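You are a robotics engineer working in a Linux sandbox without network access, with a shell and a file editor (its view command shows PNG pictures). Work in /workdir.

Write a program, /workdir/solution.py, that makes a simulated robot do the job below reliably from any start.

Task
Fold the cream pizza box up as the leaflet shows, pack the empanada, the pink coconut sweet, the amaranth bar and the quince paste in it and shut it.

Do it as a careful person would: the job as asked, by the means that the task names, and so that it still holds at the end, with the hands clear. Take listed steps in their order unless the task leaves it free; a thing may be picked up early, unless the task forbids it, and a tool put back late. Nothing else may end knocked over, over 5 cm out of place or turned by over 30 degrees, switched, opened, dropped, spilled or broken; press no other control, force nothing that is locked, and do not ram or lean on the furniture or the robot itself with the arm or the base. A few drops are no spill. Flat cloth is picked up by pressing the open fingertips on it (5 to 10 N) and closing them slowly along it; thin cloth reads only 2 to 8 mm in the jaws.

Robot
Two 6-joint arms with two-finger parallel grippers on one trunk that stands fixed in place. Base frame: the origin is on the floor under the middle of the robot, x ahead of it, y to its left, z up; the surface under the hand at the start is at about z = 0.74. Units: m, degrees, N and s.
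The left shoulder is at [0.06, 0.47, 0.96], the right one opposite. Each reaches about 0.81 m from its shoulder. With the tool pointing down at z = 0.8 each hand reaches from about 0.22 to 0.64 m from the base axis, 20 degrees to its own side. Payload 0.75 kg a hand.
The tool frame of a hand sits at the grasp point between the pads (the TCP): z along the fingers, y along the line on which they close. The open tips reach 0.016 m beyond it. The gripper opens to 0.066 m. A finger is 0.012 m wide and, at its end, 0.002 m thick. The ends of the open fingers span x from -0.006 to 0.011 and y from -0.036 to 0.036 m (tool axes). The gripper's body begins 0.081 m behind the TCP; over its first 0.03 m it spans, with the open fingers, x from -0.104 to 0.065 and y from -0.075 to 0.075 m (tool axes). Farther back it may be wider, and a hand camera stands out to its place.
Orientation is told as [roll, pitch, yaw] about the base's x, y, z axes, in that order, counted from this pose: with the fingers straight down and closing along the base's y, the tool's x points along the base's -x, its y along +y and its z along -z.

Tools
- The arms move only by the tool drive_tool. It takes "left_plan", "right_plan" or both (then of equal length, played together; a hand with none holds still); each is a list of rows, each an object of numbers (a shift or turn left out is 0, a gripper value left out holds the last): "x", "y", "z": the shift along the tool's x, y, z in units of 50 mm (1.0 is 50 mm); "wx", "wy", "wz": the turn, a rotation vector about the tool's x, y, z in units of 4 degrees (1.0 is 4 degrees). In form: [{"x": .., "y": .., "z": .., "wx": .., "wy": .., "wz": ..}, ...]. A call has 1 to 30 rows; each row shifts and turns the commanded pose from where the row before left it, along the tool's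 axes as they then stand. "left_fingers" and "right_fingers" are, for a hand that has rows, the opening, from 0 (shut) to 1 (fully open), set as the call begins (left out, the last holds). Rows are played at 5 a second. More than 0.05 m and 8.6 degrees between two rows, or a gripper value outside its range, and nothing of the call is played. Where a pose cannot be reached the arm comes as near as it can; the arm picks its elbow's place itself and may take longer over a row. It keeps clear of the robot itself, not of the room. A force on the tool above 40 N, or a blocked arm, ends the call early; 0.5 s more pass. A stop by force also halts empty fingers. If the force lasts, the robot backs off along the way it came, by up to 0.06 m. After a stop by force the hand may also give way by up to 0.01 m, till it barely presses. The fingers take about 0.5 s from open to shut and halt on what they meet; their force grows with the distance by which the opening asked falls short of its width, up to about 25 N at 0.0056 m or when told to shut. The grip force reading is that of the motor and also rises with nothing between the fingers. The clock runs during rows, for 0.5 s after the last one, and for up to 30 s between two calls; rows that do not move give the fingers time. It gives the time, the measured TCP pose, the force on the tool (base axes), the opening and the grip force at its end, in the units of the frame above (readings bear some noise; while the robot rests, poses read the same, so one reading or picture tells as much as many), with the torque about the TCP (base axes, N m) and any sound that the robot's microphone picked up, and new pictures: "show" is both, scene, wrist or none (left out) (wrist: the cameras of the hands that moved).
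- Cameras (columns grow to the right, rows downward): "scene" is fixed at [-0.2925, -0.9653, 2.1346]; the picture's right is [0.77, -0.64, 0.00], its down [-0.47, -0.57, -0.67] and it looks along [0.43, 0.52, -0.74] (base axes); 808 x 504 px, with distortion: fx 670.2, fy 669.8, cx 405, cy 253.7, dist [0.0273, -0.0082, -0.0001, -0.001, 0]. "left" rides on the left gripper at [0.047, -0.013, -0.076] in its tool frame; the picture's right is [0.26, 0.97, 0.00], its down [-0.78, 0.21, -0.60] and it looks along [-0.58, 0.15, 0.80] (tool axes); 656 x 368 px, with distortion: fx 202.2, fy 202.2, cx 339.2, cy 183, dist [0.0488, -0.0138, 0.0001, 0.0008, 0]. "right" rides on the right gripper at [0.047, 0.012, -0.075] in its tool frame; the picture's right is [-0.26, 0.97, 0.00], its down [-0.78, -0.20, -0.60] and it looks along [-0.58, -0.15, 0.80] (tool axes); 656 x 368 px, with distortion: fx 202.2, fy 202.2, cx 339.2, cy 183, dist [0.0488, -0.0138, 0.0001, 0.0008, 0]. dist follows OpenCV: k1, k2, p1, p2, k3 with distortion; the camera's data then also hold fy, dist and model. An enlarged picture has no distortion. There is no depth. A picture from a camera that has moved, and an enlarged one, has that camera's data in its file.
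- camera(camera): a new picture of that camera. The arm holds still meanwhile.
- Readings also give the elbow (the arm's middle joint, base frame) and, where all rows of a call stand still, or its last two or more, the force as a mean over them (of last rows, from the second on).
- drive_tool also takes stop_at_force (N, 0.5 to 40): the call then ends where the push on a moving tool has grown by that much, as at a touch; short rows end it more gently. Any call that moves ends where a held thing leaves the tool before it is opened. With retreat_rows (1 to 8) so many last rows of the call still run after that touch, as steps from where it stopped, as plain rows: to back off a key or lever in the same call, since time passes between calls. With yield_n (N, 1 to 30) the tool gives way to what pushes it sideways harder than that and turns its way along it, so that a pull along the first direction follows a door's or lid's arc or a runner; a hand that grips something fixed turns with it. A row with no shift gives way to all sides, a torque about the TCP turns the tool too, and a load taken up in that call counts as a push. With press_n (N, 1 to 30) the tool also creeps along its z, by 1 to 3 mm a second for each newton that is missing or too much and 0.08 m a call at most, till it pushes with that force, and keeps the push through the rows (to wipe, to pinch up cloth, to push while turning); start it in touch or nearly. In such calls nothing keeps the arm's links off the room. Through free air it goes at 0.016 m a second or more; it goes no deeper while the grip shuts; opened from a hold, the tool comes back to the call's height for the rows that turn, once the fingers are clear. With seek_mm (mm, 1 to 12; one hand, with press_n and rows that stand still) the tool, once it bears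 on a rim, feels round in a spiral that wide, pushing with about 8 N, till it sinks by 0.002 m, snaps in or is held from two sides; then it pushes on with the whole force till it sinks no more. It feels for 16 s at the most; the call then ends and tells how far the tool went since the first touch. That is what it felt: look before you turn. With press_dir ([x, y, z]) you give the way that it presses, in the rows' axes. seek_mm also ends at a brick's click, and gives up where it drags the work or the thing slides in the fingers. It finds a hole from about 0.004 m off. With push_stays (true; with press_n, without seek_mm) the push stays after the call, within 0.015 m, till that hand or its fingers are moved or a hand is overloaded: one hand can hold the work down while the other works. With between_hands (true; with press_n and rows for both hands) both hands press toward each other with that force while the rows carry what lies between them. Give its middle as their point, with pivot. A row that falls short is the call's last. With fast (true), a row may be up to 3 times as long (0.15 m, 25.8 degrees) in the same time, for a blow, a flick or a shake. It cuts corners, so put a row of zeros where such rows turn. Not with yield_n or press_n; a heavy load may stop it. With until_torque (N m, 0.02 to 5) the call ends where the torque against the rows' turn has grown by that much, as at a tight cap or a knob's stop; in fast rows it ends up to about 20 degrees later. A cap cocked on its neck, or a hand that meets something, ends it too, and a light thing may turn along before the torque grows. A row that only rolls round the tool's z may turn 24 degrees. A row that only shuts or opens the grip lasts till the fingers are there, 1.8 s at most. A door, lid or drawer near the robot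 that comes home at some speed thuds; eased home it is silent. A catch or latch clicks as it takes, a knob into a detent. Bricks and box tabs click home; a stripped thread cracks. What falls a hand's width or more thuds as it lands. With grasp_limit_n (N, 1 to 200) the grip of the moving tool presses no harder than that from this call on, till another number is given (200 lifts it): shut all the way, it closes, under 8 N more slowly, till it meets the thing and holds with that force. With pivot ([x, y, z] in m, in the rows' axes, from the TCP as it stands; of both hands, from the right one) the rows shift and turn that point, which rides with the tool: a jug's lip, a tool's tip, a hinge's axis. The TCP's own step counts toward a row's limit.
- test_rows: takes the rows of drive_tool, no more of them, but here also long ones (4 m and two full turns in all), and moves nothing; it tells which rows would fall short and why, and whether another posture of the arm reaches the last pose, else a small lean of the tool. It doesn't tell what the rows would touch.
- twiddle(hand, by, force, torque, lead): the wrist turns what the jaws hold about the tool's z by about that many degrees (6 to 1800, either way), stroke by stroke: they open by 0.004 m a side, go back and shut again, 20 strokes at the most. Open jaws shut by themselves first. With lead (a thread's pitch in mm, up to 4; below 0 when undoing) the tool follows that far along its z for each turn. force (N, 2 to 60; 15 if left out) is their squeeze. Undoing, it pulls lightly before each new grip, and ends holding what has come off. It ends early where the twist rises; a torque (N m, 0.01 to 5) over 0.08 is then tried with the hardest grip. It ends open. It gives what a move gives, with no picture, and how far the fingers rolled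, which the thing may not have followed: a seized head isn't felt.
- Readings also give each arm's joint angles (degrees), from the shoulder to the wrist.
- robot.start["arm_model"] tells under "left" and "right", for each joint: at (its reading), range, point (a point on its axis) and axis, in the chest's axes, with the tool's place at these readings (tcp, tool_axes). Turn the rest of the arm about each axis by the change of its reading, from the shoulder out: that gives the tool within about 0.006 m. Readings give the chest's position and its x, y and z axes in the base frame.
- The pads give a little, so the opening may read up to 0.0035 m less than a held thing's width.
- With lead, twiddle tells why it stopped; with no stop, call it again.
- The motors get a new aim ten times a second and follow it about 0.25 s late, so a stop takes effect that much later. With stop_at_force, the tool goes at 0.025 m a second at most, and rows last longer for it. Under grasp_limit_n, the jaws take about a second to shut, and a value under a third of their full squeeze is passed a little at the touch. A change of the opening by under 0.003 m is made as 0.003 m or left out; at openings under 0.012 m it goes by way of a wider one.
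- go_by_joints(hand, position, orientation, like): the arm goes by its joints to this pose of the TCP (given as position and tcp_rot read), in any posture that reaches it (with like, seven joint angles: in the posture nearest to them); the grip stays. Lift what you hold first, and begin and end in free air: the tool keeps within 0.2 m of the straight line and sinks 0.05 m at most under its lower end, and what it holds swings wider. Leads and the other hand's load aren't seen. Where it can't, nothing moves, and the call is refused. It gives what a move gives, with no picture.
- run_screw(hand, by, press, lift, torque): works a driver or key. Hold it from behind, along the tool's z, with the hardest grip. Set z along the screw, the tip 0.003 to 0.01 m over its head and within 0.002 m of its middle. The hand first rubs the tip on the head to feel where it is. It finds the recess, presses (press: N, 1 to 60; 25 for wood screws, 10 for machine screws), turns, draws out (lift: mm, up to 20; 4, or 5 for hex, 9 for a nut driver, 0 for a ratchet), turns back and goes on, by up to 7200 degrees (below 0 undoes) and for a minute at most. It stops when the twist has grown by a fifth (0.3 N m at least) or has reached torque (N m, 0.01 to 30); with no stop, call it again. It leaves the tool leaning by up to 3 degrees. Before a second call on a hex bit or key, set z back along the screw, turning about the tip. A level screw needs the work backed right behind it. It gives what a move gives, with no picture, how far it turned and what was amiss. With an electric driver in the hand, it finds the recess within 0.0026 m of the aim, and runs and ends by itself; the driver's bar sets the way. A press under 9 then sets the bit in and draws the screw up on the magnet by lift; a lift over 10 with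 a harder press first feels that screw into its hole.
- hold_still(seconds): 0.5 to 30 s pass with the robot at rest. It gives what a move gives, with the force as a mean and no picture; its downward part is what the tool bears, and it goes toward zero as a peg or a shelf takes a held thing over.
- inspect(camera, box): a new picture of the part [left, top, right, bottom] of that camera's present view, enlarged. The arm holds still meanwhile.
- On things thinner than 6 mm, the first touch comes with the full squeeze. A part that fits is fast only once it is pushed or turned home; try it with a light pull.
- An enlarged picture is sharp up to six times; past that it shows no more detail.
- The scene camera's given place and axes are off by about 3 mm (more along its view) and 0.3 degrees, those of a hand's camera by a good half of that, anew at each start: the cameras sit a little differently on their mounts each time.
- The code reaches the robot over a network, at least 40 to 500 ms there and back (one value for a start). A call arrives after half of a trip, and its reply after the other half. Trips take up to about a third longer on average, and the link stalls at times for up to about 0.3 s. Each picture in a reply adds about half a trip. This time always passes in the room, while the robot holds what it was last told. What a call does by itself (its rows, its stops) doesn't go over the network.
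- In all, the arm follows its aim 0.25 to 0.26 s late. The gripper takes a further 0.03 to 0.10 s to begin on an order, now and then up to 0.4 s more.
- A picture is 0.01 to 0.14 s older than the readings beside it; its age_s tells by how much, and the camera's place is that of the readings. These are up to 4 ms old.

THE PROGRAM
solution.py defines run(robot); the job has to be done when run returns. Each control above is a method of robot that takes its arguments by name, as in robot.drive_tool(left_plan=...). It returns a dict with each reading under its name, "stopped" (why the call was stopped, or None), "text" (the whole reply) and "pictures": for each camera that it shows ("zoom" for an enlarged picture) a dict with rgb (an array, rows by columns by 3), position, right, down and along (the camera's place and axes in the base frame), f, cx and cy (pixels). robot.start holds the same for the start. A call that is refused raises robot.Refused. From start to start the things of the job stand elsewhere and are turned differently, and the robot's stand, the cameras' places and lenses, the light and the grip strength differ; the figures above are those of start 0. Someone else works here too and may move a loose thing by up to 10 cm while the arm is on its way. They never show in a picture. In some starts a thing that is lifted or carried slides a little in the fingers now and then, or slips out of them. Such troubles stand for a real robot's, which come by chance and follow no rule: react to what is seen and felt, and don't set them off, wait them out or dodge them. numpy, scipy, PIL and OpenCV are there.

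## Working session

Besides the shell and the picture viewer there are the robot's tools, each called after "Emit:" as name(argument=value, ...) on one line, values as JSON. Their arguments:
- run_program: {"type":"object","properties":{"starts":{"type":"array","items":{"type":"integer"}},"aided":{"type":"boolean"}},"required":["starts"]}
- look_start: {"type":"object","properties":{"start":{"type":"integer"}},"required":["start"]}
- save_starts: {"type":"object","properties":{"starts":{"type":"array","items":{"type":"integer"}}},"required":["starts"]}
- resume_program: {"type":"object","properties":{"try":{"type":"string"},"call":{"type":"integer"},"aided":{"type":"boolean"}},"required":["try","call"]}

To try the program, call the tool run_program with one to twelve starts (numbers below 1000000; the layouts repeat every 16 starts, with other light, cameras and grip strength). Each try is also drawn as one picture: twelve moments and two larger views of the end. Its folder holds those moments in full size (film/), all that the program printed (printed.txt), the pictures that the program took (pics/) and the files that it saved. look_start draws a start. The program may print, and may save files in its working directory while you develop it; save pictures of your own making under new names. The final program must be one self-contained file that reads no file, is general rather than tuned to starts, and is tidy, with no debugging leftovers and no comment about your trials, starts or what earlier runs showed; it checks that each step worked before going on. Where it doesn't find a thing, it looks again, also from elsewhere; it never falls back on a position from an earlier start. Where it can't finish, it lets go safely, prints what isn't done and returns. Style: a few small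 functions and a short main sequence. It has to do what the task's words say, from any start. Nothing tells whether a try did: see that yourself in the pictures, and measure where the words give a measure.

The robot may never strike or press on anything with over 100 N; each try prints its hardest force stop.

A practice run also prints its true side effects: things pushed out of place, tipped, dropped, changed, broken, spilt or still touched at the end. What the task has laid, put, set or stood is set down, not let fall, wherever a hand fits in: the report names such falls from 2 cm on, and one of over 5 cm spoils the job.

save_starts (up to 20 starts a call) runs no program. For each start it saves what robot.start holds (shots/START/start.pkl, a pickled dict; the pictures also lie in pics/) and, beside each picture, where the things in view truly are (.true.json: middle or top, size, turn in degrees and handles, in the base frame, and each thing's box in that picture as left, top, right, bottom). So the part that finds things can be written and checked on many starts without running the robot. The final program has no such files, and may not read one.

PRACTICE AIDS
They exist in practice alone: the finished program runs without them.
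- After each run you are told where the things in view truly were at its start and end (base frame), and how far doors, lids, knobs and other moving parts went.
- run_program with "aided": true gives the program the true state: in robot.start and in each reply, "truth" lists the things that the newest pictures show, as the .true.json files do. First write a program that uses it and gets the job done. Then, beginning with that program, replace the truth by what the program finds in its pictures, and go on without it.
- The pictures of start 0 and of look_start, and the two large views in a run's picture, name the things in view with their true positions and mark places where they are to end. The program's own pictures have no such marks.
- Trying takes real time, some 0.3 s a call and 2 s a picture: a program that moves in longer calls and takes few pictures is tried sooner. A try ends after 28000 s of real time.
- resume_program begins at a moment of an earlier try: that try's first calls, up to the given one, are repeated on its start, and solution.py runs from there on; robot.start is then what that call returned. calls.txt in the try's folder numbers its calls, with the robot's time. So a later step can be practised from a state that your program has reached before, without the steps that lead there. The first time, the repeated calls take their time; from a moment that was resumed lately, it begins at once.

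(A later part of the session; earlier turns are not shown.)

Emit:
run_program(starts=[313,314,315,316,317,318,319,320,321,322,323,324], aided=false)

```text
start 313: the program ran to its end; ended at 1473 s after 839 calls; force stops 0; side effects: none; picture: runs/117_start313/film.png
truly, at the start (base frame, m): cream pizza box middle [0.399, 0.026, 0.741], turned -8.0 degrees; empanada middle [0.413, -0.248, 0.759], turned 102.0 degrees; cream pizza box inside top [0.399, 0.028, 0.743], turned -8.0 degrees; pink coconut sweet middle [0.496, -0.224, 0.759], turned 12.0 degrees; amaranth bar middle [0.517, -0.325, 0.758], turned 98.0 degrees; quince paste middle [0.436, -0.348, 0.758], turned 106.0 degrees; cream pizza box left side middle [0.294, 0.042, 0.741], turned to 0.0 degrees (shut 90.0, open 0.0); cream pizza box back wall middle [0.415, 0.136, 0.741], turned to -0.0 degrees (shut 90.0, open 0.0); cream pizza box left back ear middle [0.31, 0.151, 0.741], turned to 0.0 degrees (shut 90.0, open 0.0); cream pizza box front wall middle [0.383, -0.084, 0.741], turned to -0.0 degrees (shut 90.0, open 0.0); cream pizza box left front ear middle [0.278, -0.07, 0.741], turned to -0.0 degrees (shut 90.0, open 0.0); cream pizza box right side middle [0.504, 0.011, 0.741], turned to 0.0 degrees (shut 90.0, open 0.0); cream pizza box wall top middle [0.379, -0.112, 0.741], turned to -0.0 degrees (shut 90.0, open 0.0); cream pizza box right back ear middle [0.52, 0.12, 0.741], turned to 0.0 degrees (shut 90.0, open 0.0); cream pizza box inner wall middle [0.375, -0.139, 0.741], turned to 0.0 degrees (shut 90.0, open 0.0); cream pizza box right front ear middle [0.487, -0.101, 0.741], turned to -0.0 degrees (shut 90.0, open 0.0)
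truly, at the end (base frame, m): cream pizza box inside top [0.393, -0.059, 0.743], turned -1.0 degrees; cream pizza box wall top middle [0.392, -0.144, 0.791], turned to 87.2 degrees (shut 90.0, open 0.0); cream pizza box front wall middle [0.392, -0.148, 0.766], turned to 89.4 degrees (shut 90.0, open 0.0); cream pizza box lid flap middle [0.392, -0.136, 0.767], turned to 86.1 degrees (shut 90.0, open 0.0); sweets board middle [0.467, -0.285, 0.744], turned 11.0 degrees; cream pizza box lid middle [0.393, -0.054, 0.789], turned to 93.6 degrees (shut 90.0, open 0.0); cream pizza box left lid wing middle [0.317, -0.056, 0.77], turned to 92.8 degrees (shut 90.0, open 0.0); cream pizza box left side middle [0.311, -0.06, 0.766], turned to 89.4 degrees (shut 90.0, open 0.0); cream pizza box right lid wing middle [0.469, -0.057, 0.77], turned to 93.5 degrees (shut 90.0, open 0.0); cream pizza box right side middle [0.475, -0.061, 0.766], turned to 89.4 degrees (shut 90.0, open 0.0); cream pizza box back wall middle [0.394, 0.027, 0.766], turned to 87.5 degrees (shut 90.0, open 0.0)
truly, parts that move: cream pizza box left side turns from 90 (shut) to 0 (open) degrees: 0 at the start, 0 to 140.2 on the way, 89.4 at the end; cream pizza box back wall turns from 90 (shut) to 0 (open) degrees: -0 at the start, -0.1 to 90.5 on the way, 87.5 at the end; cream pizza box left back ear turns from 90 (shut) to 0 (open) degrees: 0 at the start, -11.8 to 151.1 on the way, 89.4 at the end; cream pizza box front wall turns from 90 (shut) to 0 (open) degrees: -0 at the start, -0.1 to 90.6 on the way, 89.4 at the end; cream pizza box left front ear turns from 90 (shut) to 0 (open) degrees: -0 at the start, -27.7 to 136.1 on the way, 89.6 at the end; cream pizza box right side turns from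 90 (shut) to 0 (open) degrees: 0 at the start, 0 to 142.2 on the way, 89.4 at the end; cream pizza box wall top turns from 90 (shut) to 0 (open) degrees: -0 at the start, -0 to 89.2 on the way, 87.2 at the end; cream pizza box right back ear turns from 90 (shut) to 0 (open) degrees: 0 at the start, -17.3 to 148.7 on the way, 89.4 at the end
The box is folded, packed and shut.

start 314: the program ran to its end; ended at 1492 s after 855 calls; force stops 0; side effects: none; picture: runs/117_start314/film.png
truly, at the start (base frame, m): cream pizza box middle [0.517, 0.189, 0.741], turned -29.0 degrees; empanada middle [0.442, -0.297, 0.759], turned 152.0 degrees; cream pizza box inside top [0.518, 0.19, 0.743], turned -29.0 degrees; pink coconut sweet middle [0.477, -0.217, 0.759], turned 62.0 degrees; amaranth bar middle [0.568, -0.266, 0.758], turned 148.0 degrees; quince paste middle [0.534, -0.343, 0.758], turned 156.0 degrees; cream pizza box left front ear middle [0.37, 0.141, 0.741], turned to -0.0 degrees (shut 90.0, open 0.0); cream pizza box inner wall middle [0.437, 0.043, 0.741], turned to 0.0 degrees (shut 90.0, open 0.0); cream pizza box wall top middle [0.45, 0.067, 0.741], turned to -0.0 degrees (shut 90.0, open 0.0); cream pizza box front wall middle [0.464, 0.091, 0.741], turned to -0.0 degrees (shut 90.0, open 0.0); sweets board middle [0.505, -0.28, 0.744], turned 62.0 degrees; cream pizza box left side middle [0.424, 0.24, 0.741], turned to 0.0 degrees (shut 90.0, open 0.0); cream pizza box right front ear middle [0.556, 0.039, 0.741], turned to -0.0 degrees (shut 90.0, open 0.0); cream pizza box right side middle [0.61, 0.138, 0.741], turned to 0.0 degrees (shut 90.0, open 0.0); cream pizza box left back ear middle [0.477, 0.337,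 0.741], turned to 0.0 degrees (shut 90.0, open 0.0); cream pizza box back wall middle [0.571, 0.287, 0.741], turned to -0.0 degrees (shut 90.0, open 0.0)
truly, at the end (base frame, m): cream pizza box inside top [0.394, -0.049, 0.743], turned 1.0 degrees; cream pizza box wall top middle [0.396, -0.134, 0.791], turned to 85.5 degrees (shut 90.0, open 0.0); cream pizza box front wall middle [0.396, -0.138, 0.766], turned to 89.4 degrees (shut 90.0, open 0.0); cream pizza box lid flap middle [0.395, -0.126, 0.77], turned to 87.1 degrees (shut 90.0, open 0.0); cream pizza box inner wall middle [0.396, -0.131, 0.767], turned to 93.7 degrees (shut 90.0, open 0.0); cream pizza box lid middle [0.394, -0.044, 0.79], turned to 92.6 degrees (shut 90.0, open 0.0); cream pizza box left lid wing middle [0.318, -0.048, 0.771], turned to 91.5 degrees (shut 90.0, open 0.0); cream pizza box left side middle [0.312, -0.052, 0.766], turned to 89.3 degrees (shut 90.0, open 0.0); sweets board middle [0.506, -0.28, 0.744], turned 62.0 degrees; cream pizza box right lid wing middle [0.469, -0.046, 0.772], turned to 97.0 degrees (shut 90.0, open 0.0); cream pizza box right side middle [0.476, -0.049, 0.766], turned to 89.2 degrees (shut 90.0, open 0.0); cream pizza box back wall middle [0.393, 0.037, 0.766], turned to 87.5 degrees (shut 90.0, open 0.0)
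truly, parts that move: cream pizza box left front ear turns from 90 (shut) to 0 (open) degrees: -0 at the start, -26.9 to 134 on the way, 89.6 at the end; cream pizza box inner wall turns from 90 (shut) to 0 (open) degrees: 0 at the start, 0 to 148.4 on the way, 93.7 at the end; cream pizza box wall top turns from 90 (shut) to 0 (open) degrees: -0 at the start, -0 to 87.1 on the way, 85.5 at the end; cream pizza box front wall turns from 90 (shut) to 0 (open) degrees: -0 at the start, -0.1 to 90.6 on the way, 89.4 at the end; cream pizza box left side turns from 90 (shut) to 0 (open) degrees: 0 at the start, 0 to 139.2 on the way, 89.3 at the end; cream pizza box right front ear turns from 90 (shut) to 0 (open) degrees: -0 at the start, -25.9 to 140 on the way, 89.6 at the end; cream pizza box right side turns from 90 (shut) to 0 (open) degrees: 0 at the start, 0 to 143.2 on the way, 89.2 at the end; cream pizza box left back ear turns from 90 (shut) to 0 (open) degrees: 0 at the start, -9.6 to 153.1 on the way, 89.4 at the end
The box is folded, packed and shut.

start 315: the program ran to its end; ended at 1685 s after 955 calls; force stops 0; side effects: none; picture: runs/117_start315/film.png
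truly, at the start (base frame, m): cream pizza box middle [0.382, 0.055, 0.741], turned 52.0 degrees; empanada middle [0.377, -0.336, 0.759], turned 178.0 degrees; cream pizza box inside top [0.381, 0.056, 0.743], turned 52.0 degrees; pink coconut sweet middle [0.374, -0.249, 0.759], turned 88.0 degrees; amaranth bar middle [0.477, -0.253, 0.758], turned 174.0 degrees; quince paste middle [0.48, -0.337, 0.758], turned -178.0 degrees; cream pizza box left side middle [0.316, -0.028, 0.741], turned to 0.0 degrees (shut 90.0, open 0.0); cream pizza box left back ear middle [0.23, 0.041, 0.741], turned to 0.0 degrees (shut 90.0, open 0.0); cream pizza box left front ear middle [0.405, -0.098, 0.741], turned to -0.0 degrees (shut 90.0, open 0.0); cream pizza box back wall middle [0.295, 0.124, 0.741], turned to -0.0 degrees (shut 90.0, open 0.0); cream pizza box front wall middle [0.469, -0.014, 0.741], turned to -0.0 degrees (shut 90.0, open 0.0); cream pizza box left lid wing middle [0.15, 0.117, 0.741], turned to 0.0 degrees (shut 90.0, open 0.0); cream pizza box wall top middle [0.491, -0.031, 0.741], turned to -0.0 degrees (shut 90.0, open 0.0); cream pizza box inner wall middle [0.513, -0.048, 0.741], turned to -0.0 degrees (shut 90.0, open 0.0); cream pizza box lid middle [0.212, 0.19, 0.741], turned to -0.0 degrees (shut 90.0, open 0.0); cream pizza box right side middle [0.448, 0.138, 0.741], turned to -0.0 degrees (shut 90.0, open 0.0)
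truly, at the end (base frame, m): cream pizza box inside top [0.386, -0.054, 0.743], turned 0.0 degrees; cream pizza box wall top middle [0.385, -0.14, 0.791], turned to 88.5 degrees (shut 90.0, open 0.0); cream pizza box front wall middle [0.385, -0.143, 0.766], turned to 89.4 degrees (shut 90.0, open 0.0); cream pizza box lid flap middle [0.385, -0.131, 0.769], turned to 86.5 degrees (shut 90.0, open 0.0); sweets board middle [0.428, -0.293, 0.744], turned 88.0 degrees; cream pizza box lid middle [0.386, -0.049, 0.79], turned to 93.1 degrees (shut 90.0, open 0.0); cream pizza box left lid wing middle [0.309, -0.052, 0.77], turned to 91.2 degrees (shut 90.0, open 0.0); cream pizza box left side middle [0.304, -0.056, 0.766], turned to 90.6 degrees (shut 90.0, open 0.0); cream pizza box right lid wing middle [0.463, -0.052, 0.77], turned to 89.5 degrees (shut 90.0, open 0.0); cream pizza box right side middle [0.468, -0.056, 0.766], turned to 89.3 degrees (shut 90.0, open 0.0); cream pizza box back wall middle [0.386, 0.032, 0.766], turned to 87.5 degrees (shut 90.0, open 0.0)
truly, parts that move: cream pizza box left side turns from 90 (shut) to 0 (open) degrees: 0 at the start, 0 to 140.9 on the way, 90.6 at the end; cream pizza box left back ear turns from 90 (shut) to 0 (open) degrees: 0 at the start, -13.3 to 153.4 on the way, 89.5 at the end; cream pizza box left front ear turns from 90 (shut) to 0 (open) degrees: -0 at the start, -24.9 to 138 on the way, 89.6 at the end; cream pizza box back wall turns from 90 (shut) to 0 (open) degrees: -0 at the start, -0.1 to 90.5 on the way, 87.5 at the end; cream pizza box front wall turns from 90 (shut) to 0 (open) degrees: -0 at the start, -0.1 to 91.2 on the way, 89.4 at the end; cream pizza box left lid wing turns from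 90 (shut) to 0 (open) degrees: 0 at the start, 0 to 155.7 on the way, 91.2 at the end; cream pizza box wall top turns from 90 (shut) to 0 (open) degrees: -0 at the start, -0 to 90.2 on the way, 88.5 at the end; cream pizza box inner wall turns from 90 (shut) to 0 (open) degrees: -0 at the start, -0 to 140.7 on the way, 90.7 at the end
The box is folded, packed and shut.

start 316: the program ran to its end; ended at 1601 s after 884 calls; force stops 0; side effects: none; picture: runs/117_start316/film.png
truly, at the start (base frame, m): cream pizza box middle [0.461, 0.041, 0.741], turned -8.0 degrees; empanada middle [0.463, -0.394, 0.759], turned -104.0 degrees; cream pizza box inside top [0.461, 0.043, 0.743], turned -8.0 degrees; pink coconut sweet middle [0.377, -0.381, 0.759], turned 166.0 degrees; amaranth bar middle [0.401, -0.281, 0.758], turned -108.0 degrees; quince paste middle [0.484, -0.294, 0.758], turned -100.0 degrees; cream pizza box left side middle [0.355, 0.055, 0.741], turned to 0.0 degrees (shut 90.0, open 0.0); cream pizza box left front ear middle [0.341, -0.056, 0.741], turned to -0.0 degrees (shut 90.0, open 0.0); cream pizza box left back ear middle [0.37, 0.165, 0.741], turned to 0.0 degrees (shut 90.0, open 0.0); cream pizza box front wall middle [0.446, -0.069, 0.741], turned to -0.0 degrees (shut 90.0, open 0.0); sweets board middle [0.431, -0.337, 0.744], turned 166.0 degrees; cream pizza box wall top middle [0.442, -0.097, 0.741], turned to -0.0 degrees (shut 90.0, open 0.0); cream pizza box back wall middle [0.475, 0.151, 0.741], turned to -0.0 degrees (shut 90.0, open 0.0); cream pizza box inner wall middle [0.438, -0.124, 0.741], turned to 0.0 degrees (shut 90.0, open 0.0); cream pizza box right side middle [0.566, 0.027,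 0.741], turned to 0.0 degrees (shut 90.0, open 0.0); cream pizza box right front ear middle [0.551, -0.084, 0.741], turned to -0.0 degrees (shut 90.0, open 0.0)
truly, at the end (base frame, m): cream pizza box inside top [0.386, -0.064, 0.743], turned 2.0 degrees; cream pizza box wall top middle [0.388, -0.149, 0.791], turned to 87.7 degrees (shut 90.0, open 0.0); cream pizza box front wall middle [0.388, -0.152, 0.766], turned to 89.4 degrees (shut 90.0, open 0.0); cream pizza box inner wall middle [0.388, -0.145, 0.767], turned to 91.4 degrees (shut 90.0, open 0.0); cream pizza box lid flap middle [0.388, -0.141, 0.767], turned to 86.2 degrees (shut 90.0, open 0.0); sweets board middle [0.43, -0.338, 0.744], turned 166.0 degrees; cream pizza box left side middle [0.304, -0.068, 0.766], turned to 89.4 degrees (shut 90.0, open 0.0); cream pizza box left lid wing middle [0.309, -0.064, 0.77], turned to 91.1 degrees (shut 90.0, open 0.0); cream pizza box lid middle [0.385, -0.058, 0.789], turned to 93.5 degrees (shut 90.0, open 0.0); cream pizza box right lid wing middle [0.461, -0.059, 0.77], turned to 96.0 degrees (shut 90.0, open 0.0); cream pizza box right side middle [0.467, -0.063, 0.766], turned to 89.4 degrees (shut 90.0, open 0.0); cream pizza box back wall middle [0.383, 0.022, 0.766], turned to 87.5 degrees (shut 90.0, open 0.0)
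truly, parts that move: cream pizza box left side turns from 90 (shut) to 0 (open) degrees: 0 at the start, 0 to 139.4 on the way, 89.4 at the end; cream pizza box left front ear turns from 90 (shut) to 0 (open) degrees: -0 at the start, -25.1 to 134.9 on the way, 89.6 at the end; cream pizza box left back ear turns from 90 (shut) to 0 (open) degrees: 0 at the start, -10.2 to 154.9 on the way, 89.5 at the end; cream pizza box front wall turns from 90 (shut) to 0 (open) degrees: -0 at the start, -0.1 to 90.6 on the way, 89.4 at the end; cream pizza box wall top turns from 90 (shut) to 0 (open) degrees: -0 at the start, -0 to 89.6 on the way, 87.7 at the end; cream pizza box back wall turns from 90 (shut) to 0 (open) degrees: -0 at the start, -0.1 to 90.5 on the way, 87.5 at the end; cream pizza box inner wall turns from 90 (shut) to 0 (open) degrees: 0 at the start, 0 to 147.7 on the way, 91.4 at the end; cream pizza box right side turns from 90 (shut) to 0 (open) degrees: 0 at the start, 0 to 141 on the way, 89.4 at the end
The box is folded, packed and shut.

start 317: the program ran to its end; ended at 1634 s after 944 calls; force stops 0; side effects: none; picture: runs/117_start317/film.png
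truly, at the start (base frame, m): cream pizza box middle [0.435, 0.091, 0.741], turned 31.0 degrees; empanada middle [0.476, -0.284, 0.759], turned 117.0 degrees; cream pizza box inside top [0.434, 0.093, 0.743], turned 31.0 degrees; pink coconut sweet middle [0.549, -0.238, 0.759], turned 27.0 degrees; amaranth bar middle [0.597, -0.33, 0.758], turned 113.0 degrees; quince paste middle [0.525, -0.374, 0.758], turned 121.0 degrees; cream pizza box left side middle [0.344, 0.037, 0.741], turned to 0.0 degrees (shut 90.0, open 0.0); cream pizza box left back ear middle [0.287, 0.132, 0.741], turned to 0.0 degrees (shut 90.0, open 0.0); cream pizza box left front ear middle [0.402, -0.06, 0.741], turned to -0.0 degrees (shut 90.0, open 0.0); sweets board middle [0.537, -0.306, 0.744], turned 27.0 degrees; cream pizza box back wall middle [0.378, 0.187, 0.741], turned to -0.0 degrees (shut 90.0, open 0.0); cream pizza box left lid wing middle [0.24, 0.232, 0.741], turned to 0.0 degrees (shut 90.0, open 0.0); cream pizza box front wall middle [0.492, -0.004, 0.741], turned to -0.0 degrees (shut 90.0, open 0.0); cream pizza box wall top middle [0.506, -0.028, 0.741], turned to -0.0 degrees (shut 90.0, open 0.0); cream pizza box inner wall middle [0.52, -0.052, 0.741], turned to 0.0 degrees (shut 90.0, open 0.0); cream pizza box lid middle [0.324, 0.278, 0.741], turned to -0.0 degrees (shut 90.0, open 0.0)
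truly, at the end (base frame, m): cream pizza box inside top [0.387, -0.062, 0.743], turned -1.0 degrees; cream pizza box wall top middle [0.386, -0.147, 0.791], turned to 88.0 degrees (shut 90.0, open 0.0); cream pizza box front wall middle [0.386, -0.151, 0.766], turned to 89.4 degrees (shut 90.0, open 0.0); cream pizza box lid flap middle [0.386, -0.139, 0.771], turned to 87.2 degrees (shut 90.0, open 0.0); cream pizza box lid middle [0.387, -0.057, 0.791], turned to 92.4 degrees (shut 90.0, open 0.0); cream pizza box left lid wing middle [0.311, -0.059, 0.772], turned to 92.5 degrees (shut 90.0, open 0.0); cream pizza box left side middle [0.305, -0.063, 0.766], turned to 89.4 degrees (shut 90.0, open 0.0); cream pizza box right lid wing middle [0.462, -0.06, 0.772], turned to 95.1 degrees (shut 90.0, open 0.0); sweets board middle [0.538, -0.306, 0.744], turned 27.0 degrees; cream pizza box right side middle [0.469, -0.064, 0.766], turned to 89.3 degrees (shut 90.0, open 0.0); cream pizza box back wall middle [0.388, 0.024, 0.766], turned to 87.4 degrees (shut 90.0, open 0.0)
truly, parts that move: cream pizza box left side turns from 90 (shut) to 0 (open) degrees: 0 at the start, 0 to 139.9 on the way, 89.4 at the end; cream pizza box left back ear turns from 90 (shut) to 0 (open) degrees: 0 at the start, -11.1 to 150 on the way, 89.4 at the end; cream pizza box left front ear turns from 90 (shut) to 0 (open) degrees: -0 at the start, -26.3 to 135.8 on the way, 89.6 at the end; cream pizza box back wall turns from 90 (shut) to 0 (open) degrees: -0 at the start, -0.1 to 90.5 on the way, 87.4 at the end; cream pizza box left lid wing turns from 90 (shut) to 0 (open) degrees: 0 at the start, 0 to 156.9 on the way, 92.5 at the end; cream pizza box front wall turns from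 90 (shut) to 0 (open) degrees: -0 at the start, -0.1 to 91.6 on the way, 89.4 at the end; cream pizza box wall top turns from 90 (shut) to 0 (open) degrees: -0 at the start, -0 to 89.7 on the way, 88 at the end; cream pizza box inner wall turns from 90 (shut) to 0 (open) degrees: 0 at the start, 0 to 151.1 on the way, 91.2 at the end
The box is folded, packed and shut.

start 318: the program ran to its end; ended at 1636 s after 851 calls; force stops 0; side effects: none; picture: runs/117_start318/film.png
truly, at the start (base frame, m): cream pizza box middle [0.423, 0.105, 0.741], turned -15.0 degrees; empanada middle [0.554, -0.321, 0.759], turned -60.0 degrees; cream pizza box inside top [0.423, 0.107, 0.743], turned -15.0 degrees; pink coconut sweet middle [0.482, -0.37, 0.759], turned -150.0 degrees; amaranth bar middle [0.432, -0.28, 0.758], turned -64.0 degrees; quince paste middle [0.501, -0.233, 0.758], turned -56.0 degrees; cream pizza box left front ear middle [0.291, 0.025, 0.741], turned to -0.0 degrees (shut 90.0, open 0.0); cream pizza box front wall middle [0.394, -0.002, 0.741], turned to -0.0 degrees (shut 90.0, open 0.0); cream pizza box wall top middle [0.386, -0.029, 0.741], turned to -0.0 degrees (shut 90.0, open 0.0); cream pizza box inner wall middle [0.379, -0.056, 0.741], turned to 0.0 degrees (shut 90.0, open 0.0); cream pizza box left side middle [0.321, 0.133, 0.741], turned to 0.0 degrees (shut 90.0, open 0.0); sweets board middle [0.492, -0.301, 0.744], turned -150.0 degrees; cream pizza box right front ear middle [0.496, -0.031, 0.741], turned to -0.0 degrees (shut 90.0, open 0.0); cream pizza box right side middle [0.525, 0.077, 0.741], turned to 0.0 degrees (shut 90.0, open 0.0); cream pizza box left back ear middle [0.35, 0.24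, 0.741], turned to 0.0 degrees (shut 90.0, open 0.0); cream pizza box back wall middle [0.452, 0.212, 0.741], turned to -0.0 degrees (shut 90.0, open 0.0)
truly, at the end (base frame, m): cream pizza box inside top [0.39, -0.053, 0.743], turned -1.0 degrees; cream pizza box wall top middle [0.39, -0.138, 0.791], turned to 86.0 degrees (shut 90.0, open 0.0); cream pizza box front wall middle [0.389, -0.141, 0.766], turned to 89.4 degrees (shut 90.0, open 0.0); cream pizza box lid flap middle [0.39, -0.129, 0.77], turned to 87.0 degrees (shut 90.0, open 0.0); cream pizza box inner wall middle [0.39, -0.134, 0.767], turned to 93.2 degrees (shut 90.0, open 0.0); cream pizza box lid middle [0.39, -0.047, 0.79], turned to 92.6 degrees (shut 90.0, open 0.0); cream pizza box left lid wing middle [0.314, -0.05, 0.771], turned to 91.7 degrees (shut 90.0, open 0.0); cream pizza box left side middle [0.308, -0.054, 0.766], turned to 89.2 degrees (shut 90.0, open 0.0); sweets board middle [0.492, -0.301, 0.744], turned -151.0 degrees; cream pizza box right lid wing middle [0.467, -0.051, 0.771], turned to 92.3 degrees (shut 90.0, open 0.0); cream pizza box right side middle [0.472, -0.055, 0.766], turned to 89.2 degrees (shut 90.0, open 0.0); cream pizza box back wall middle [0.391, 0.033, 0.766], turned to 87.4 degrees (shut 90.0, open 0.0)
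truly, parts that move: cream pizza box left front ear turns from 90 (shut) to 0 (open) degrees: -0 at the start, -24.2 to 136.1 on the way, 89.6 at the end; cream pizza box front wall turns from 90 (shut) to 0 (open) degrees: -0 at the start, -0.1 to 91.4 on the way, 89.4 at the end; cream pizza box wall top turns from 90 (shut) to 0 (open) degrees: -0 at the start, -0 to 87.8 on the way, 86 at the end; cream pizza box inner wall turns from 90 (shut) to 0 (open) degrees: 0 at the start, 0 to 148.1 on the way, 93.2 at the end; cream pizza box left side turns from 90 (shut) to 0 (open) degrees: 0 at the start, 0 to 140.8 on the way, 89.2 at the end; cream pizza box right front ear turns from 90 (shut) to 0 (open) degrees: -0 at the start, -24.6 to 137.4 on the way, 89.6 at the end; cream pizza box right side turns from 90 (shut) to 0 (open) degrees: 0 at the start, 0 to 139.9 on the way, 89.2 at the end; cream pizza box left back ear turns from 90 (shut) to 0 (open) degrees: 0 at the start, -13.1 to 152.2 on the way, 89.4 at the end
The box is folded, packed and shut.

start 319: the program ran to its end; ended at 1671 s after 987 calls; force stops 1, the hardest at 40 N; side effects: none; picture: runs/117_start319/film.png
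truly, at the start (base frame, m): cream pizza box middle [0.432, 0.029, 0.741], turned 24.0 degrees; empanada middle [0.419, -0.283, 0.759], turned 46.0 degrees; cream pizza box inside top [0.431, 0.03, 0.743], turned 24.0 degrees; pink coconut sweet middle [0.486, -0.339, 0.759], turned -44.0 degrees; amaranth bar middle [0.414, -0.413, 0.758], turned 42.0 degrees; quince paste middle [0.349, -0.359, 0.758], turned 50.0 degrees; cream pizza box left side middle [0.335, -0.015, 0.741], turned to 0.0 degrees (shut 90.0, open 0.0); cream pizza box left back ear middle [0.29, 0.086, 0.741], turned to 0.0 degrees (shut 90.0, open 0.0); cream pizza box left front ear middle [0.382, -0.117, 0.741], turned to -0.0 degrees (shut 90.0, open 0.0); cream pizza box back wall middle [0.386, 0.13, 0.741], turned to -0.0 degrees (shut 90.0, open 0.0); sweets board middle [0.418, -0.349, 0.744], turned -44.0 degrees; cream pizza box front wall middle [0.478, -0.073, 0.741], turned to -0.0 degrees (shut 90.0, open 0.0); cream pizza box left lid wing middle [0.253, 0.19, 0.741], turned to 0.0 degrees (shut 90.0, open 0.0); cream pizza box wall top middle [0.489, -0.098, 0.741], turned to -0.0 degrees (shut 90.0, open 0.0); cream pizza box inner wall middle [0.501, -0.123, 0.741], turned to 0.0 degrees (shut 90.0, open 0.0); cream pizza box lid middle [0.342, 0.227, 0.741], turned to -0.0 degrees (shut 90.0, open 0.0)
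truly, at the end (base frame, m): cream pizza box inside top [0.395, -0.042, 0.743], turned 2.0 degrees; cream pizza box wall top middle [0.398, -0.128, 0.791], turned to 89.6 degrees (shut 90.0, open 0.0); cream pizza box front wall middle [0.398, -0.131, 0.766], turned to 89.4 degrees (shut 90.0, open 0.0); cream pizza box lid flap middle [0.398, -0.119, 0.771], turned to 87.3 degrees (shut 90.0, open 0.0); sweets board middle [0.418, -0.348, 0.744], turned -44.0 degrees; cream pizza box left lid wing middle [0.319, -0.043, 0.772], turned to 92.4 degrees (shut 90.0, open 0.0); cream pizza box lid middle [0.395, -0.037, 0.791], turned to 92.2 degrees (shut 90.0, open 0.0); cream pizza box left side middle [0.313, -0.047, 0.766], turned to 89.4 degrees (shut 90.0, open 0.0); cream pizza box right lid wing middle [0.47, -0.038, 0.772], turned to 96.0 degrees (shut 90.0, open 0.0); cream pizza box right side middle [0.477, -0.041, 0.766], turned to 89.4 degrees (shut 90.0, open 0.0); cream pizza box back wall middle [0.392, 0.044, 0.766], turned to 87.4 degrees (shut 90.0, open 0.0)
truly, parts that move: cream pizza box left side turns from 90 (shut) to 0 (open) degrees: 0 at the start, 0 to 139.9 on the way, 89.4 at the end; cream pizza box left back ear turns from 90 (shut) to 0 (open) degrees: 0 at the start, -11.2 to 153.5 on the way, 89.4 at the end; cream pizza box left front ear turns from 90 (shut) to 0 (open) degrees: -0 at the start, -26.6 to 136.9 on the way, 89.6 at the end; cream pizza box back wall turns from 90 (shut) to 0 (open) degrees: -0 at the start, -0.1 to 90.5 on the way, 87.4 at the end; cream pizza box front wall turns from 90 (shut) to 0 (open) degrees: -0 at the start, -0.1 to 91.5 on the way, 89.4 at the end; cream pizza box left lid wing turns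 from 90 (shut) to 0 (open) degrees: 0 at the start, 0 to 156.9 on the way, 92.4 at the end; cream pizza box wall top turns from 90 (shut) to 0 (open) degrees: -0 at the start, -0.1 to 91.3 on the way, 89.6 at the end; cream pizza box inner wall turns from 90 (shut) to 0 (open) degrees: 0 at the start, -0.2 to 147.9 on the way, 89.6 at the end
fold_front_ears: the right hand was stopped
The box is folded, packed and shut.

start 320: the program ran to its end; ended at 1522 s after 836 calls; force stops 0; side effects: none; picture: runs/117_start320/film.png
truly, at the start (base frame, m): cream pizza box middle [0.457, 0.025, 0.741], turned -22.0 degrees; empanada middle [0.49, -0.38, 0.759], turned -95.0 degrees; cream pizza box inside top [0.458, 0.026, 0.743], turned -22.0 degrees; pink coconut sweet middle [0.404, -0.38, 0.759], turned 175.0 degrees; amaranth bar middle [0.413, -0.277, 0.758], turned -99.0 degrees; quince paste middle [0.497, -0.278, 0.758], turned -91.0 degrees; cream pizza box left side middle [0.359, 0.065, 0.741], turned to 0.0 degrees (shut 90.0, open 0.0); cream pizza box left front ear middle [0.317, -0.039, 0.741], turned to -0.0 degrees (shut 90.0, open 0.0); cream pizza box front wall middle [0.415, -0.078, 0.741], turned to -0.0 degrees (shut 90.0, open 0.0); cream pizza box wall top middle [0.404, -0.104, 0.741], turned to -0.0 degrees (shut 90.0, open 0.0); cream pizza box left back ear middle [0.402, 0.167, 0.741], turned to 0.0 degrees (shut 90.0, open 0.0); cream pizza box inner wall middle [0.394, -0.129, 0.741], turned to 0.0 degrees (shut 90.0, open 0.0); cream pizza box back wall middle [0.5, 0.128, 0.741], turned to -0.0 degrees (shut 90.0, open 0.0); sweets board middle [0.45, -0.329, 0.744], turned 175.0 degrees; cream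 pizza box right side middle [0.556, -0.016, 0.741], turned to 0.0 degrees (shut 90.0, open 0.0); cream pizza box right back ear middle [0.598, 0.087, 0.741], turned to 0.0 degrees (shut 90.0, open 0.0)
truly, at the end (base frame, m): cream pizza box inside top [0.406, -0.045, 0.743], turned 2.0 degrees; cream pizza box wall top middle [0.408, -0.13, 0.791], turned to 87.7 degrees (shut 90.0, open 0.0); cream pizza box lid flap middle [0.408, -0.121, 0.772], turned to 87.6 degrees (shut 90.0, open 0.0); cream pizza box front wall middle [0.408, -0.133, 0.766], turned to 89.4 degrees (shut 90.0, open 0.0); cream pizza box inner wall middle [0.408, -0.126, 0.767], turned to 91.4 degrees (shut 90.0, open 0.0); sweets board middle [0.451, -0.328, 0.744], turned 175.0 degrees; cream pizza box left lid wing middle [0.33, -0.045, 0.773], turned to 93.4 degrees (shut 90.0, open 0.0); cream pizza box lid middle [0.406, -0.039, 0.791], turned to 91.9 degrees (shut 90.0, open 0.0); cream pizza box left side middle [0.324, -0.048, 0.766], turned to 89.4 degrees (shut 90.0, open 0.0); cream pizza box right lid wing middle [0.481, -0.041, 0.773], turned to 95.1 degrees (shut 90.0, open 0.0); cream pizza box right side middle [0.488, -0.044, 0.766], turned to 89.2 degrees (shut 90.0, open 0.0); cream pizza box back wall middle [0.404, 0.041, 0.766], turned to 87.4 degrees (shut 90.0, open 0.0)
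truly, parts that move: cream pizza box left side turns from 90 (shut) to 0 (open) degrees: 0 at the start, 0 to 138.8 on the way, 89.4 at the end; cream pizza box left front ear turns from 90 (shut) to 0 (open) degrees: -0 at the start, -25.7 to 135.5 on the way, 89.6 at the end; cream pizza box front wall turns from 90 (shut) to 0 (open) degrees: -0 at the start, -0.1 to 91.4 on the way, 89.4 at the end; cream pizza box wall top turns from 90 (shut) to 0 (open) degrees: -0 at the start, -0 to 89.5 on the way, 87.7 at the end; cream pizza box left back ear turns from 90 (shut) to 0 (open) degrees: 0 at the start, -8.8 to 150.1 on the way, 89.4 at the end; cream pizza box inner wall turns from 90 (shut) to 0 (open) degrees: 0 at the start, 0 to 150.7 on the way, 91.4 at the end; cream pizza box back wall turns from 90 (shut) to 0 (open) degrees: -0 at the start, -0.1 to 90.5 on the way, 87.4 at the end; cream pizza box right side turns from 90 (shut) to 0 (open) degrees: 0 at the start, 0 to 139.3 on the way, 89.2 at the end
The box is folded, packed and shut.

start 321: the program ran to its end; ended at 1704 s after 853 calls; force stops 0; side effects: none; picture: runs/117_start321/film.png
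truly, at the start (base frame, m): cream pizza box middle [0.428, 0.063, 0.741], turned 1.0 degrees; empanada middle [0.444, -0.359, 0.759], turned -163.0 degrees; cream pizza box inside top [0.428, 0.065, 0.743], turned 1.0 degrees; pink coconut sweet middle [0.413, -0.279, 0.759], turned 107.0 degrees; amaranth bar middle [0.512, -0.249, 0.758], turned -167.0 degrees; quince paste middle [0.542, -0.328, 0.758], turned -159.0 degrees; cream pizza box left front ear middle [0.323, -0.05, 0.741], turned to -0.0 degrees (shut 90.0, open 0.0); cream pizza box left side middle [0.322, 0.062, 0.741], turned to 0.0 degrees (shut 90.0, open 0.0); cream pizza box front wall middle [0.429, -0.048, 0.741], turned to -0.0 degrees (shut 90.0, open 0.0); cream pizza box wall top middle [0.429, -0.076, 0.741], turned to -0.0 degrees (shut 90.0, open 0.0); cream pizza box inner wall middle [0.43, -0.103, 0.741], turned to 0.0 degrees (shut 90.0, open 0.0); cream pizza box left back ear middle [0.321, 0.173, 0.741], turned to 0.0 degrees (shut 90.0, open 0.0); sweets board middle [0.478, -0.303, 0.744], turned 107.0 degrees; cream pizza box back wall middle [0.427, 0.175, 0.741], turned to -0.0 degrees (shut 90.0, open 0.0); cream pizza box right front ear middle [0.535, -0.048, 0.741], turned to -0.0 degrees (shut 90.0, open 0.0); cream pizza box right side middle [0.534, 0.065, 0.741], turned to 0.0 degrees (shut 90.0, open 0.0)
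truly, at the end (base frame, m): cream pizza box inside top [0.392, -0.062, 0.743], turned 0.0 degrees; cream pizza box wall top middle [0.392, -0.148, 0.791], turned to 83.8 degrees (shut 90.0, open 0.0); cream pizza box front wall middle [0.392, -0.151, 0.766], turned to 89.4 degrees (shut 90.0, open 0.0); cream pizza box lid flap middle [0.392, -0.139, 0.767], turned to 86.1 degrees (shut 90.0, open 0.0); cream pizza box lid middle [0.392, -0.057, 0.789], turned to 93.7 degrees (shut 90.0, open 0.0); sweets board middle [0.478, -0.303, 0.744], turned 107.0 degrees; cream pizza box left side middle [0.31, -0.064, 0.766], turned to 89.4 degrees (shut 90.0, open 0.0); cream pizza box left lid wing middle [0.316, -0.059, 0.77], turned to 92.4 degrees (shut 90.0, open 0.0); cream pizza box right lid wing middle [0.466, -0.06, 0.77], turned to 99.2 degrees (shut 90.0, open 0.0); cream pizza box right side middle [0.473, -0.064, 0.766], turned to 90.3 degrees (shut 90.0, open 0.0); cream pizza box back wall middle [0.392, 0.024, 0.766], turned to 87.5 degrees (shut 90.0, open 0.0)
truly, parts that move: cream pizza box left front ear turns from 90 (shut) to 0 (open) degrees: -0 at the start, -25 to 133.9 on the way, 89.6 at the end; cream pizza box left side turns from 90 (shut) to 0 (open) degrees: 0 at the start, 0 to 139.8 on the way, 89.4 at the end; cream pizza box front wall turns from 90 (shut) to 0 (open) degrees: -0 at the start, -0.1 to 90.6 on the way, 89.4 at the end; cream pizza box wall top turns from 90 (shut) to 0 (open) degrees: -0 at the start, -0 to 85.5 on the way, 83.8 at the end; cream pizza box inner wall turns from 90 (shut) to 0 (open) degrees: 0 at the start, 0 to 148.1 on the way, 95.3 at the end; cream pizza box left back ear turns from 90 (shut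) to 0 (open) degrees: 0 at the start, -11 to 152.3 on the way, 89.4 at the end; cream pizza box back wall turns from 90 (shut) to 0 (open) degrees: -0 at the start, -0.1 to 90.5 on the way, 87.5 at the end; cream pizza box right front ear turns from 90 (shut) to 0 (open) degrees: -0 at the start, -25.3 to 135.2 on the way, 89.6 at the end
The box is folded, packed and shut.

start 322: the program ran to its end; ended at 1465 s after 806 calls; force stops 0; side effects: none; picture: runs/117_start322/film.png
truly, at the start (base frame, m): cream pizza box middle [0.419, 0.199, 0.741], turned -2.0 degrees; empanada middle [0.506, -0.229, 0.759], turned 39.0 degrees; cream pizza box inside top [0.419, 0.2, 0.743], turned -2.0 degrees; pink coconut sweet middle [0.566, -0.292, 0.759], turned -51.0 degrees; amaranth bar middle [0.486, -0.357, 0.758], turned 35.0 degrees; quince paste middle [0.428, -0.296, 0.758], turned 43.0 degrees; cream pizza box left front ear middle [0.309, 0.09, 0.741], turned to -0.0 degrees (shut 90.0, open 0.0); cream pizza box inner wall middle [0.413, 0.032, 0.741], turned to 0.0 degrees (shut 90.0, open 0.0); cream pizza box wall top middle [0.414, 0.06, 0.741], turned to -0.0 degrees (shut 90.0, open 0.0); cream pizza box front wall middle [0.415, 0.088, 0.741], turned to -0.0 degrees (shut 90.0, open 0.0); cream pizza box left side middle [0.313, 0.203, 0.741], turned to 0.0 degrees (shut 90.0, open 0.0); sweets board middle [0.497, -0.294, 0.744], turned -51.0 degrees; cream pizza box right front ear middle [0.521, 0.083, 0.741], turned to -0.0 degrees (shut 90.0, open 0.0); cream pizza box left back ear middle [0.317, 0.313, 0.741], turned to 0.0 degrees (shut 90.0, open 0.0); cream pizza box right side middle [0.525, 0.195, 0.741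], turned to 0.0 degrees (shut 90.0, open 0.0); cream pizza box back wall middle [0.423, 0.31, 0.741], turned to -0.0 degrees (shut 90.0, open 0.0)
truly, at the end (base frame, m): cream pizza box inside top [0.403, -0.042, 0.743], turned 2.0 degrees; cream pizza box wall top middle [0.406, -0.127, 0.791], turned to 89.0 degrees (shut 90.0, open 0.0); cream pizza box front wall middle [0.406, -0.131, 0.766], turned to 89.4 degrees (shut 90.0, open 0.0); cream pizza box lid flap middle [0.406, -0.119, 0.768], turned to 86.2 degrees (shut 90.0, open 0.0); cream pizza box lid middle [0.403, -0.037, 0.789], turned to 93.5 degrees (shut 90.0, open 0.0); cream pizza box left lid wing middle [0.327, -0.042, 0.77], turned to 92.6 degrees (shut 90.0, open 0.0); cream pizza box left side middle [0.322, -0.046, 0.766], turned to 89.8 degrees (shut 90.0, open 0.0); sweets board middle [0.497, -0.294, 0.744], turned -51.0 degrees; cream pizza box right lid wing middle [0.479, -0.037, 0.77], turned to 94.6 degrees (shut 90.0, open 0.0); cream pizza box right side middle [0.485, -0.041, 0.766], turned to 89.5 degrees (shut 90.0, open 0.0); cream pizza box back wall middle [0.401, 0.044, 0.766], turned to 87.5 degrees (shut 90.0, open 0.0)
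truly, parts that move: cream pizza box left front ear turns from 90 (shut) to 0 (open) degrees: -0 at the start, -22.8 to 136.1 on the way, 89.6 at the end; cream pizza box inner wall turns from 90 (shut) to 0 (open) degrees: 0 at the start, 0 to 148.4 on the way, 90.1 at the end; cream pizza box wall top turns from 90 (shut) to 0 (open) degrees: -0 at the start, -0 to 90.8 on the way, 89 at the end; cream pizza box front wall turns from 90 (shut) to 0 (open) degrees: -0 at the start, -0.1 to 90.9 on the way, 89.4 at the end; cream pizza box left side turns from 90 (shut) to 0 (open) degrees: 0 at the start, 0 to 141.1 on the way, 89.8 at the end; cream pizza box right front ear turns from 90 (shut) to 0 (open) degrees: -0 at the start, -29.7 to 136.9 on the way, 89.6 at the end; cream pizza box left back ear turns from 90 (shut) to 0 (open) degrees: 0 at the start, -13.6 to 151.6 on the way, 89.4 at the end; cream pizza box right side turns from 90 (shut) to 0 (open) degrees: 0 at the start, 0 to 139.9 on the way, 89.5 at the end
The box is folded, packed and shut.

start 323: the program ran to its end; ended at 1597 s after 881 calls; force stops 0; side effects: none; picture: runs/117_start323/film.png
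truly, at the start (base frame, m): cream pizza box middle [0.431, 0.072, 0.741], turned 29.0 degrees; empanada middle [0.427, -0.345, 0.759], turned -157.0 degrees; cream pizza box inside top [0.43, 0.074, 0.743], turned 29.0 degrees; pink coconut sweet middle [0.387, -0.268, 0.759], turned 113.0 degrees; amaranth bar middle [0.482, -0.228, 0.758], turned -161.0 degrees; quince paste middle [0.521, -0.303, 0.758], turned -153.0 degrees; cream pizza box left back ear middle [0.285, 0.118, 0.741], turned to 0.0 degrees (shut 90.0, open 0.0); cream pizza box left side middle [0.338, 0.021, 0.741], turned to 0.0 degrees (shut 90.0, open 0.0); cream pizza box back wall middle [0.377, 0.17, 0.741], turned to -0.0 degrees (shut 90.0, open 0.0); sweets board middle [0.454, -0.285, 0.744], turned 113.0 degrees; cream pizza box left lid wing middle [0.24, 0.219, 0.741], turned to 0.0 degrees (shut 90.0, open 0.0); cream pizza box left front ear middle [0.393, -0.078, 0.741], turned to -0.0 degrees (shut 90.0, open 0.0); cream pizza box lid middle [0.326, 0.262, 0.741], turned to 0.0 degrees (shut 90.0, open 0.0); cream pizza box front wall middle [0.485, -0.025, 0.741], turned to -0.0 degrees (shut 90.0, open 0.0); cream pizza box wall top middle [0.498, -0.05, 0.741], turned to -0.0 degrees (shut 90.0, open 0.0); cream pizza box right back ear middle [0.47, 0.22, 0.741], turned to 0.0 degrees (shut 90.0, open 0.0)
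truly, at the end (base frame, m): cream pizza box inside top [0.386, -0.049, 0.743], turned -1.0 degrees; cream pizza box wall top middle [0.385, -0.134, 0.791], turned to 88.1 degrees (shut 90.0, open 0.0); cream pizza box front wall middle [0.385, -0.137, 0.766], turned to 89.4 degrees (shut 90.0, open 0.0); cream pizza box lid flap middle [0.386, -0.126, 0.768], turned to 86.5 degrees (shut 90.0, open 0.0); sweets board middle [0.455, -0.285, 0.744], turned 112.0 degrees; cream pizza box lid middle [0.386, -0.043, 0.789], turned to 93.2 degrees (shut 90.0, open 0.0); cream pizza box left lid wing middle [0.31, -0.045, 0.77], turned to 91.3 degrees (shut 90.0, open 0.0); cream pizza box left side middle [0.305, -0.049, 0.766], turned to 90.1 degrees (shut 90.0, open 0.0); cream pizza box right lid wing middle [0.462, -0.047, 0.77], turned to 95.3 degrees (shut 90.0, open 0.0); cream pizza box right side middle [0.468, -0.051, 0.766], turned to 89.3 degrees (shut 90.0, open 0.0); cream pizza box back wall middle [0.387, 0.037, 0.766], turned to 87.5 degrees (shut 90.0, open 0.0); pizza box leaflet middle [0.711, 0.233, 0.873], turned -87.0 degrees
truly, parts that move: cream pizza box left back ear turns from 90 (shut) to 0 (open) degrees: 0 at the start, -9.9 to 148.8 on the way, 89.4 at the end; cream pizza box left side turns from 90 (shut) to 0 (open) degrees: 0 at the start, 0 to 139.3 on the way, 90.1 at the end; cream pizza box back wall turns from 90 (shut) to 0 (open) degrees: -0 at the start, -0.2 to 90.5 on the way, 87.5 at the end; cream pizza box left lid wing turns from 90 (shut) to 0 (open) degrees: 0 at the start, 0 to 154.6 on the way, 91.3 at the end; cream pizza box left front ear turns from 90 (shut) to 0 (open) degrees: -0 at the start, -18.9 to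 138 on the way, 89.6 at the end; cream pizza box lid turns from 90 (shut) to 0 (open) degrees: 0 at the start, -0.6 to 93.2 on the way, 93.2 at the end; cream pizza box front wall turns from 90 (shut) to 0 (open) degrees: -0 at the start, -0.1 to 91.2 on the way, 89.4 at the end; cream pizza box wall top turns from 90 (shut) to 0 (open) degrees: -0 at the start, -0 to 90 on the way, 88.1 at the end
The box is folded, packed and shut.

start 324: the program ran to its end; ended at 1512 s after 864 calls; force stops 0; side effects: none; picture: runs/117_start324/film.png
truly, at the start (base frame, m): cream pizza box middle [0.463, 0.035, 0.741], turned 4.0 degrees; empanada middle [0.485, -0.31, 0.759], turned -37.0 degrees; cream pizza box inside top [0.463, 0.037, 0.743], turned 4.0 degrees; pink coconut sweet middle [0.439, -0.384, 0.759], turned -127.0 degrees; amaranth bar middle [0.357, -0.323, 0.758], turned -41.0 degrees; quince paste middle [0.401, -0.251, 0.758], turned -33.0 degrees; cream pizza box left side middle [0.357, 0.027, 0.741], turned to 0.0 degrees (shut 90.0, open 0.0); sweets board middle [0.42, -0.317, 0.744], turned -127.0 degrees; cream pizza box left front ear middle [0.365, -0.085, 0.741], turned to -0.0 degrees (shut 90.0, open 0.0); cream pizza box left back ear middle [0.349, 0.138, 0.741], turned to 0.0 degrees (shut 90.0, open 0.0); cream pizza box front wall middle [0.471, -0.076, 0.741], turned to -0.0 degrees (shut 90.0, open 0.0); cream pizza box back wall middle [0.455, 0.146, 0.741], turned to -0.0 degrees (shut 90.0, open 0.0); cream pizza box inner wall middle [0.475, -0.131, 0.741], turned to 0.0 degrees (shut 90.0, open 0.0); cream pizza box wall top middle [0.473, -0.104, 0.741], turned to -0.0 degrees (shut 90.0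, open 0.0); cream pizza box left lid wing middle [0.351, 0.248, 0.741], turned to 0.0 degrees (shut 90.0, open 0.0); cream pizza box right side middle [0.569, 0.043, 0.741], turned to 0.0 degrees (shut 90.0, open 0.0)
truly, at the end (base frame, m): cream pizza box inside top [0.4, -0.05, 0.743], turned 2.0 degrees; cream pizza box wall top middle [0.403, -0.135, 0.791], turned to 87.7 degrees (shut 90.0, open 0.0); cream pizza box front wall middle [0.403, -0.138, 0.766], turned to 89.4 degrees (shut 90.0, open 0.0); cream pizza box lid flap middle [0.403, -0.127, 0.768], turned to 86.4 degrees (shut 90.0, open 0.0); sweets board middle [0.421, -0.317, 0.744], turned -127.0 degrees; cream pizza box left lid wing middle [0.323, -0.051, 0.77], turned to 92.8 degrees (shut 90.0, open 0.0); cream pizza box left side middle [0.318, -0.055, 0.766], turned to 89.4 degrees (shut 90.0, open 0.0); cream pizza box lid middle [0.399, -0.044, 0.789], turned to 93.3 degrees (shut 90.0, open 0.0); cream pizza box right lid wing middle [0.475, -0.044, 0.77], turned to 93.7 degrees (shut 90.0, open 0.0); cream pizza box right side middle [0.481, -0.048, 0.766], turned to 89.3 degrees (shut 90.0, open 0.0); cream pizza box back wall middle [0.396, 0.036, 0.766], turned to 87.5 degrees (shut 90.0, open 0.0)
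truly, parts that move: cream pizza box left side turns from 90 (shut) to 0 (open) degrees: 0 at the start, 0 to 140.6 on the way, 89.4 at the end; cream pizza box left front ear turns from 90 (shut) to 0 (open) degrees: -0 at the start, -29.7 to 135.1 on the way, 89.6 at the end; cream pizza box left back ear turns from 90 (shut) to 0 (open) degrees: 0 at the start, -12.6 to 152.4 on the way, 89.4 at the end; cream pizza box front wall turns from 90 (shut) to 0 (open) degrees: -0 at the start, -0.1 to 91.4 on the way, 89.4 at the end; cream pizza box back wall turns from 90 (shut) to 0 (open) degrees: -0 at the start, -0.1 to 90.5 on the way, 87.5 at the end; cream pizza box inner wall turns from 90 (shut) to 0 (open) degrees: 0 at the start, 0 to 151.2 on the way, 91.4 at the end; cream pizza box wall top turns from 90 (shut) to 0 (open) degrees: -0 at the start, -0 to 89.6 on the way, 87.7 at the end; cream pizza box left lid wing turns from 90 (shut) to 0 (open) degrees: 0 at the start, 0 to 157.1 on the way, 92.8 at the end
The box is folded, packed and shut.
```

```bash
cd /workdir; cat tmp/final.py; python3 tmp/final.py 117; ls -la tmp/final_117.png
```

```text
"""final.py RUN: the view into the box before the lid is swung, and the last view, for each start"""
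import sys,glob,cv2,numpy as np
ims=[]
for r in sorted(glob.glob('/workdir/runs/%s_start*'%sys.argv[1])):
    R=sorted(glob.glob(r+'/pics/*_right.png'),key=lambda f:int(f.split('/')[-1].split('_')[0]))
    a,b=(cv2.imread(f)[0:260,150:540] for f in (R[-5],R[-1]))
    im=cv2.resize(np.hstack([a,b]),None,fx=.66,fy=.66,interpolation=cv2.INTER_AREA); cv2.putText(im,r.split('start')[1],(4,16),0,.6,(0,255,255),2); ims.append(im)
while len(ims)%3: ims.append(0*ims[0])
cv2.imwrite('/workdir/tmp/final_%s.png'%sys.argv[1],np.vstack([np.hstack(ims[i:i+3]) for i in range(0,len(ims),3)]))
-rw-r--r-- 1 agent agent 1868658 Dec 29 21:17 tmp/final_117.png
```

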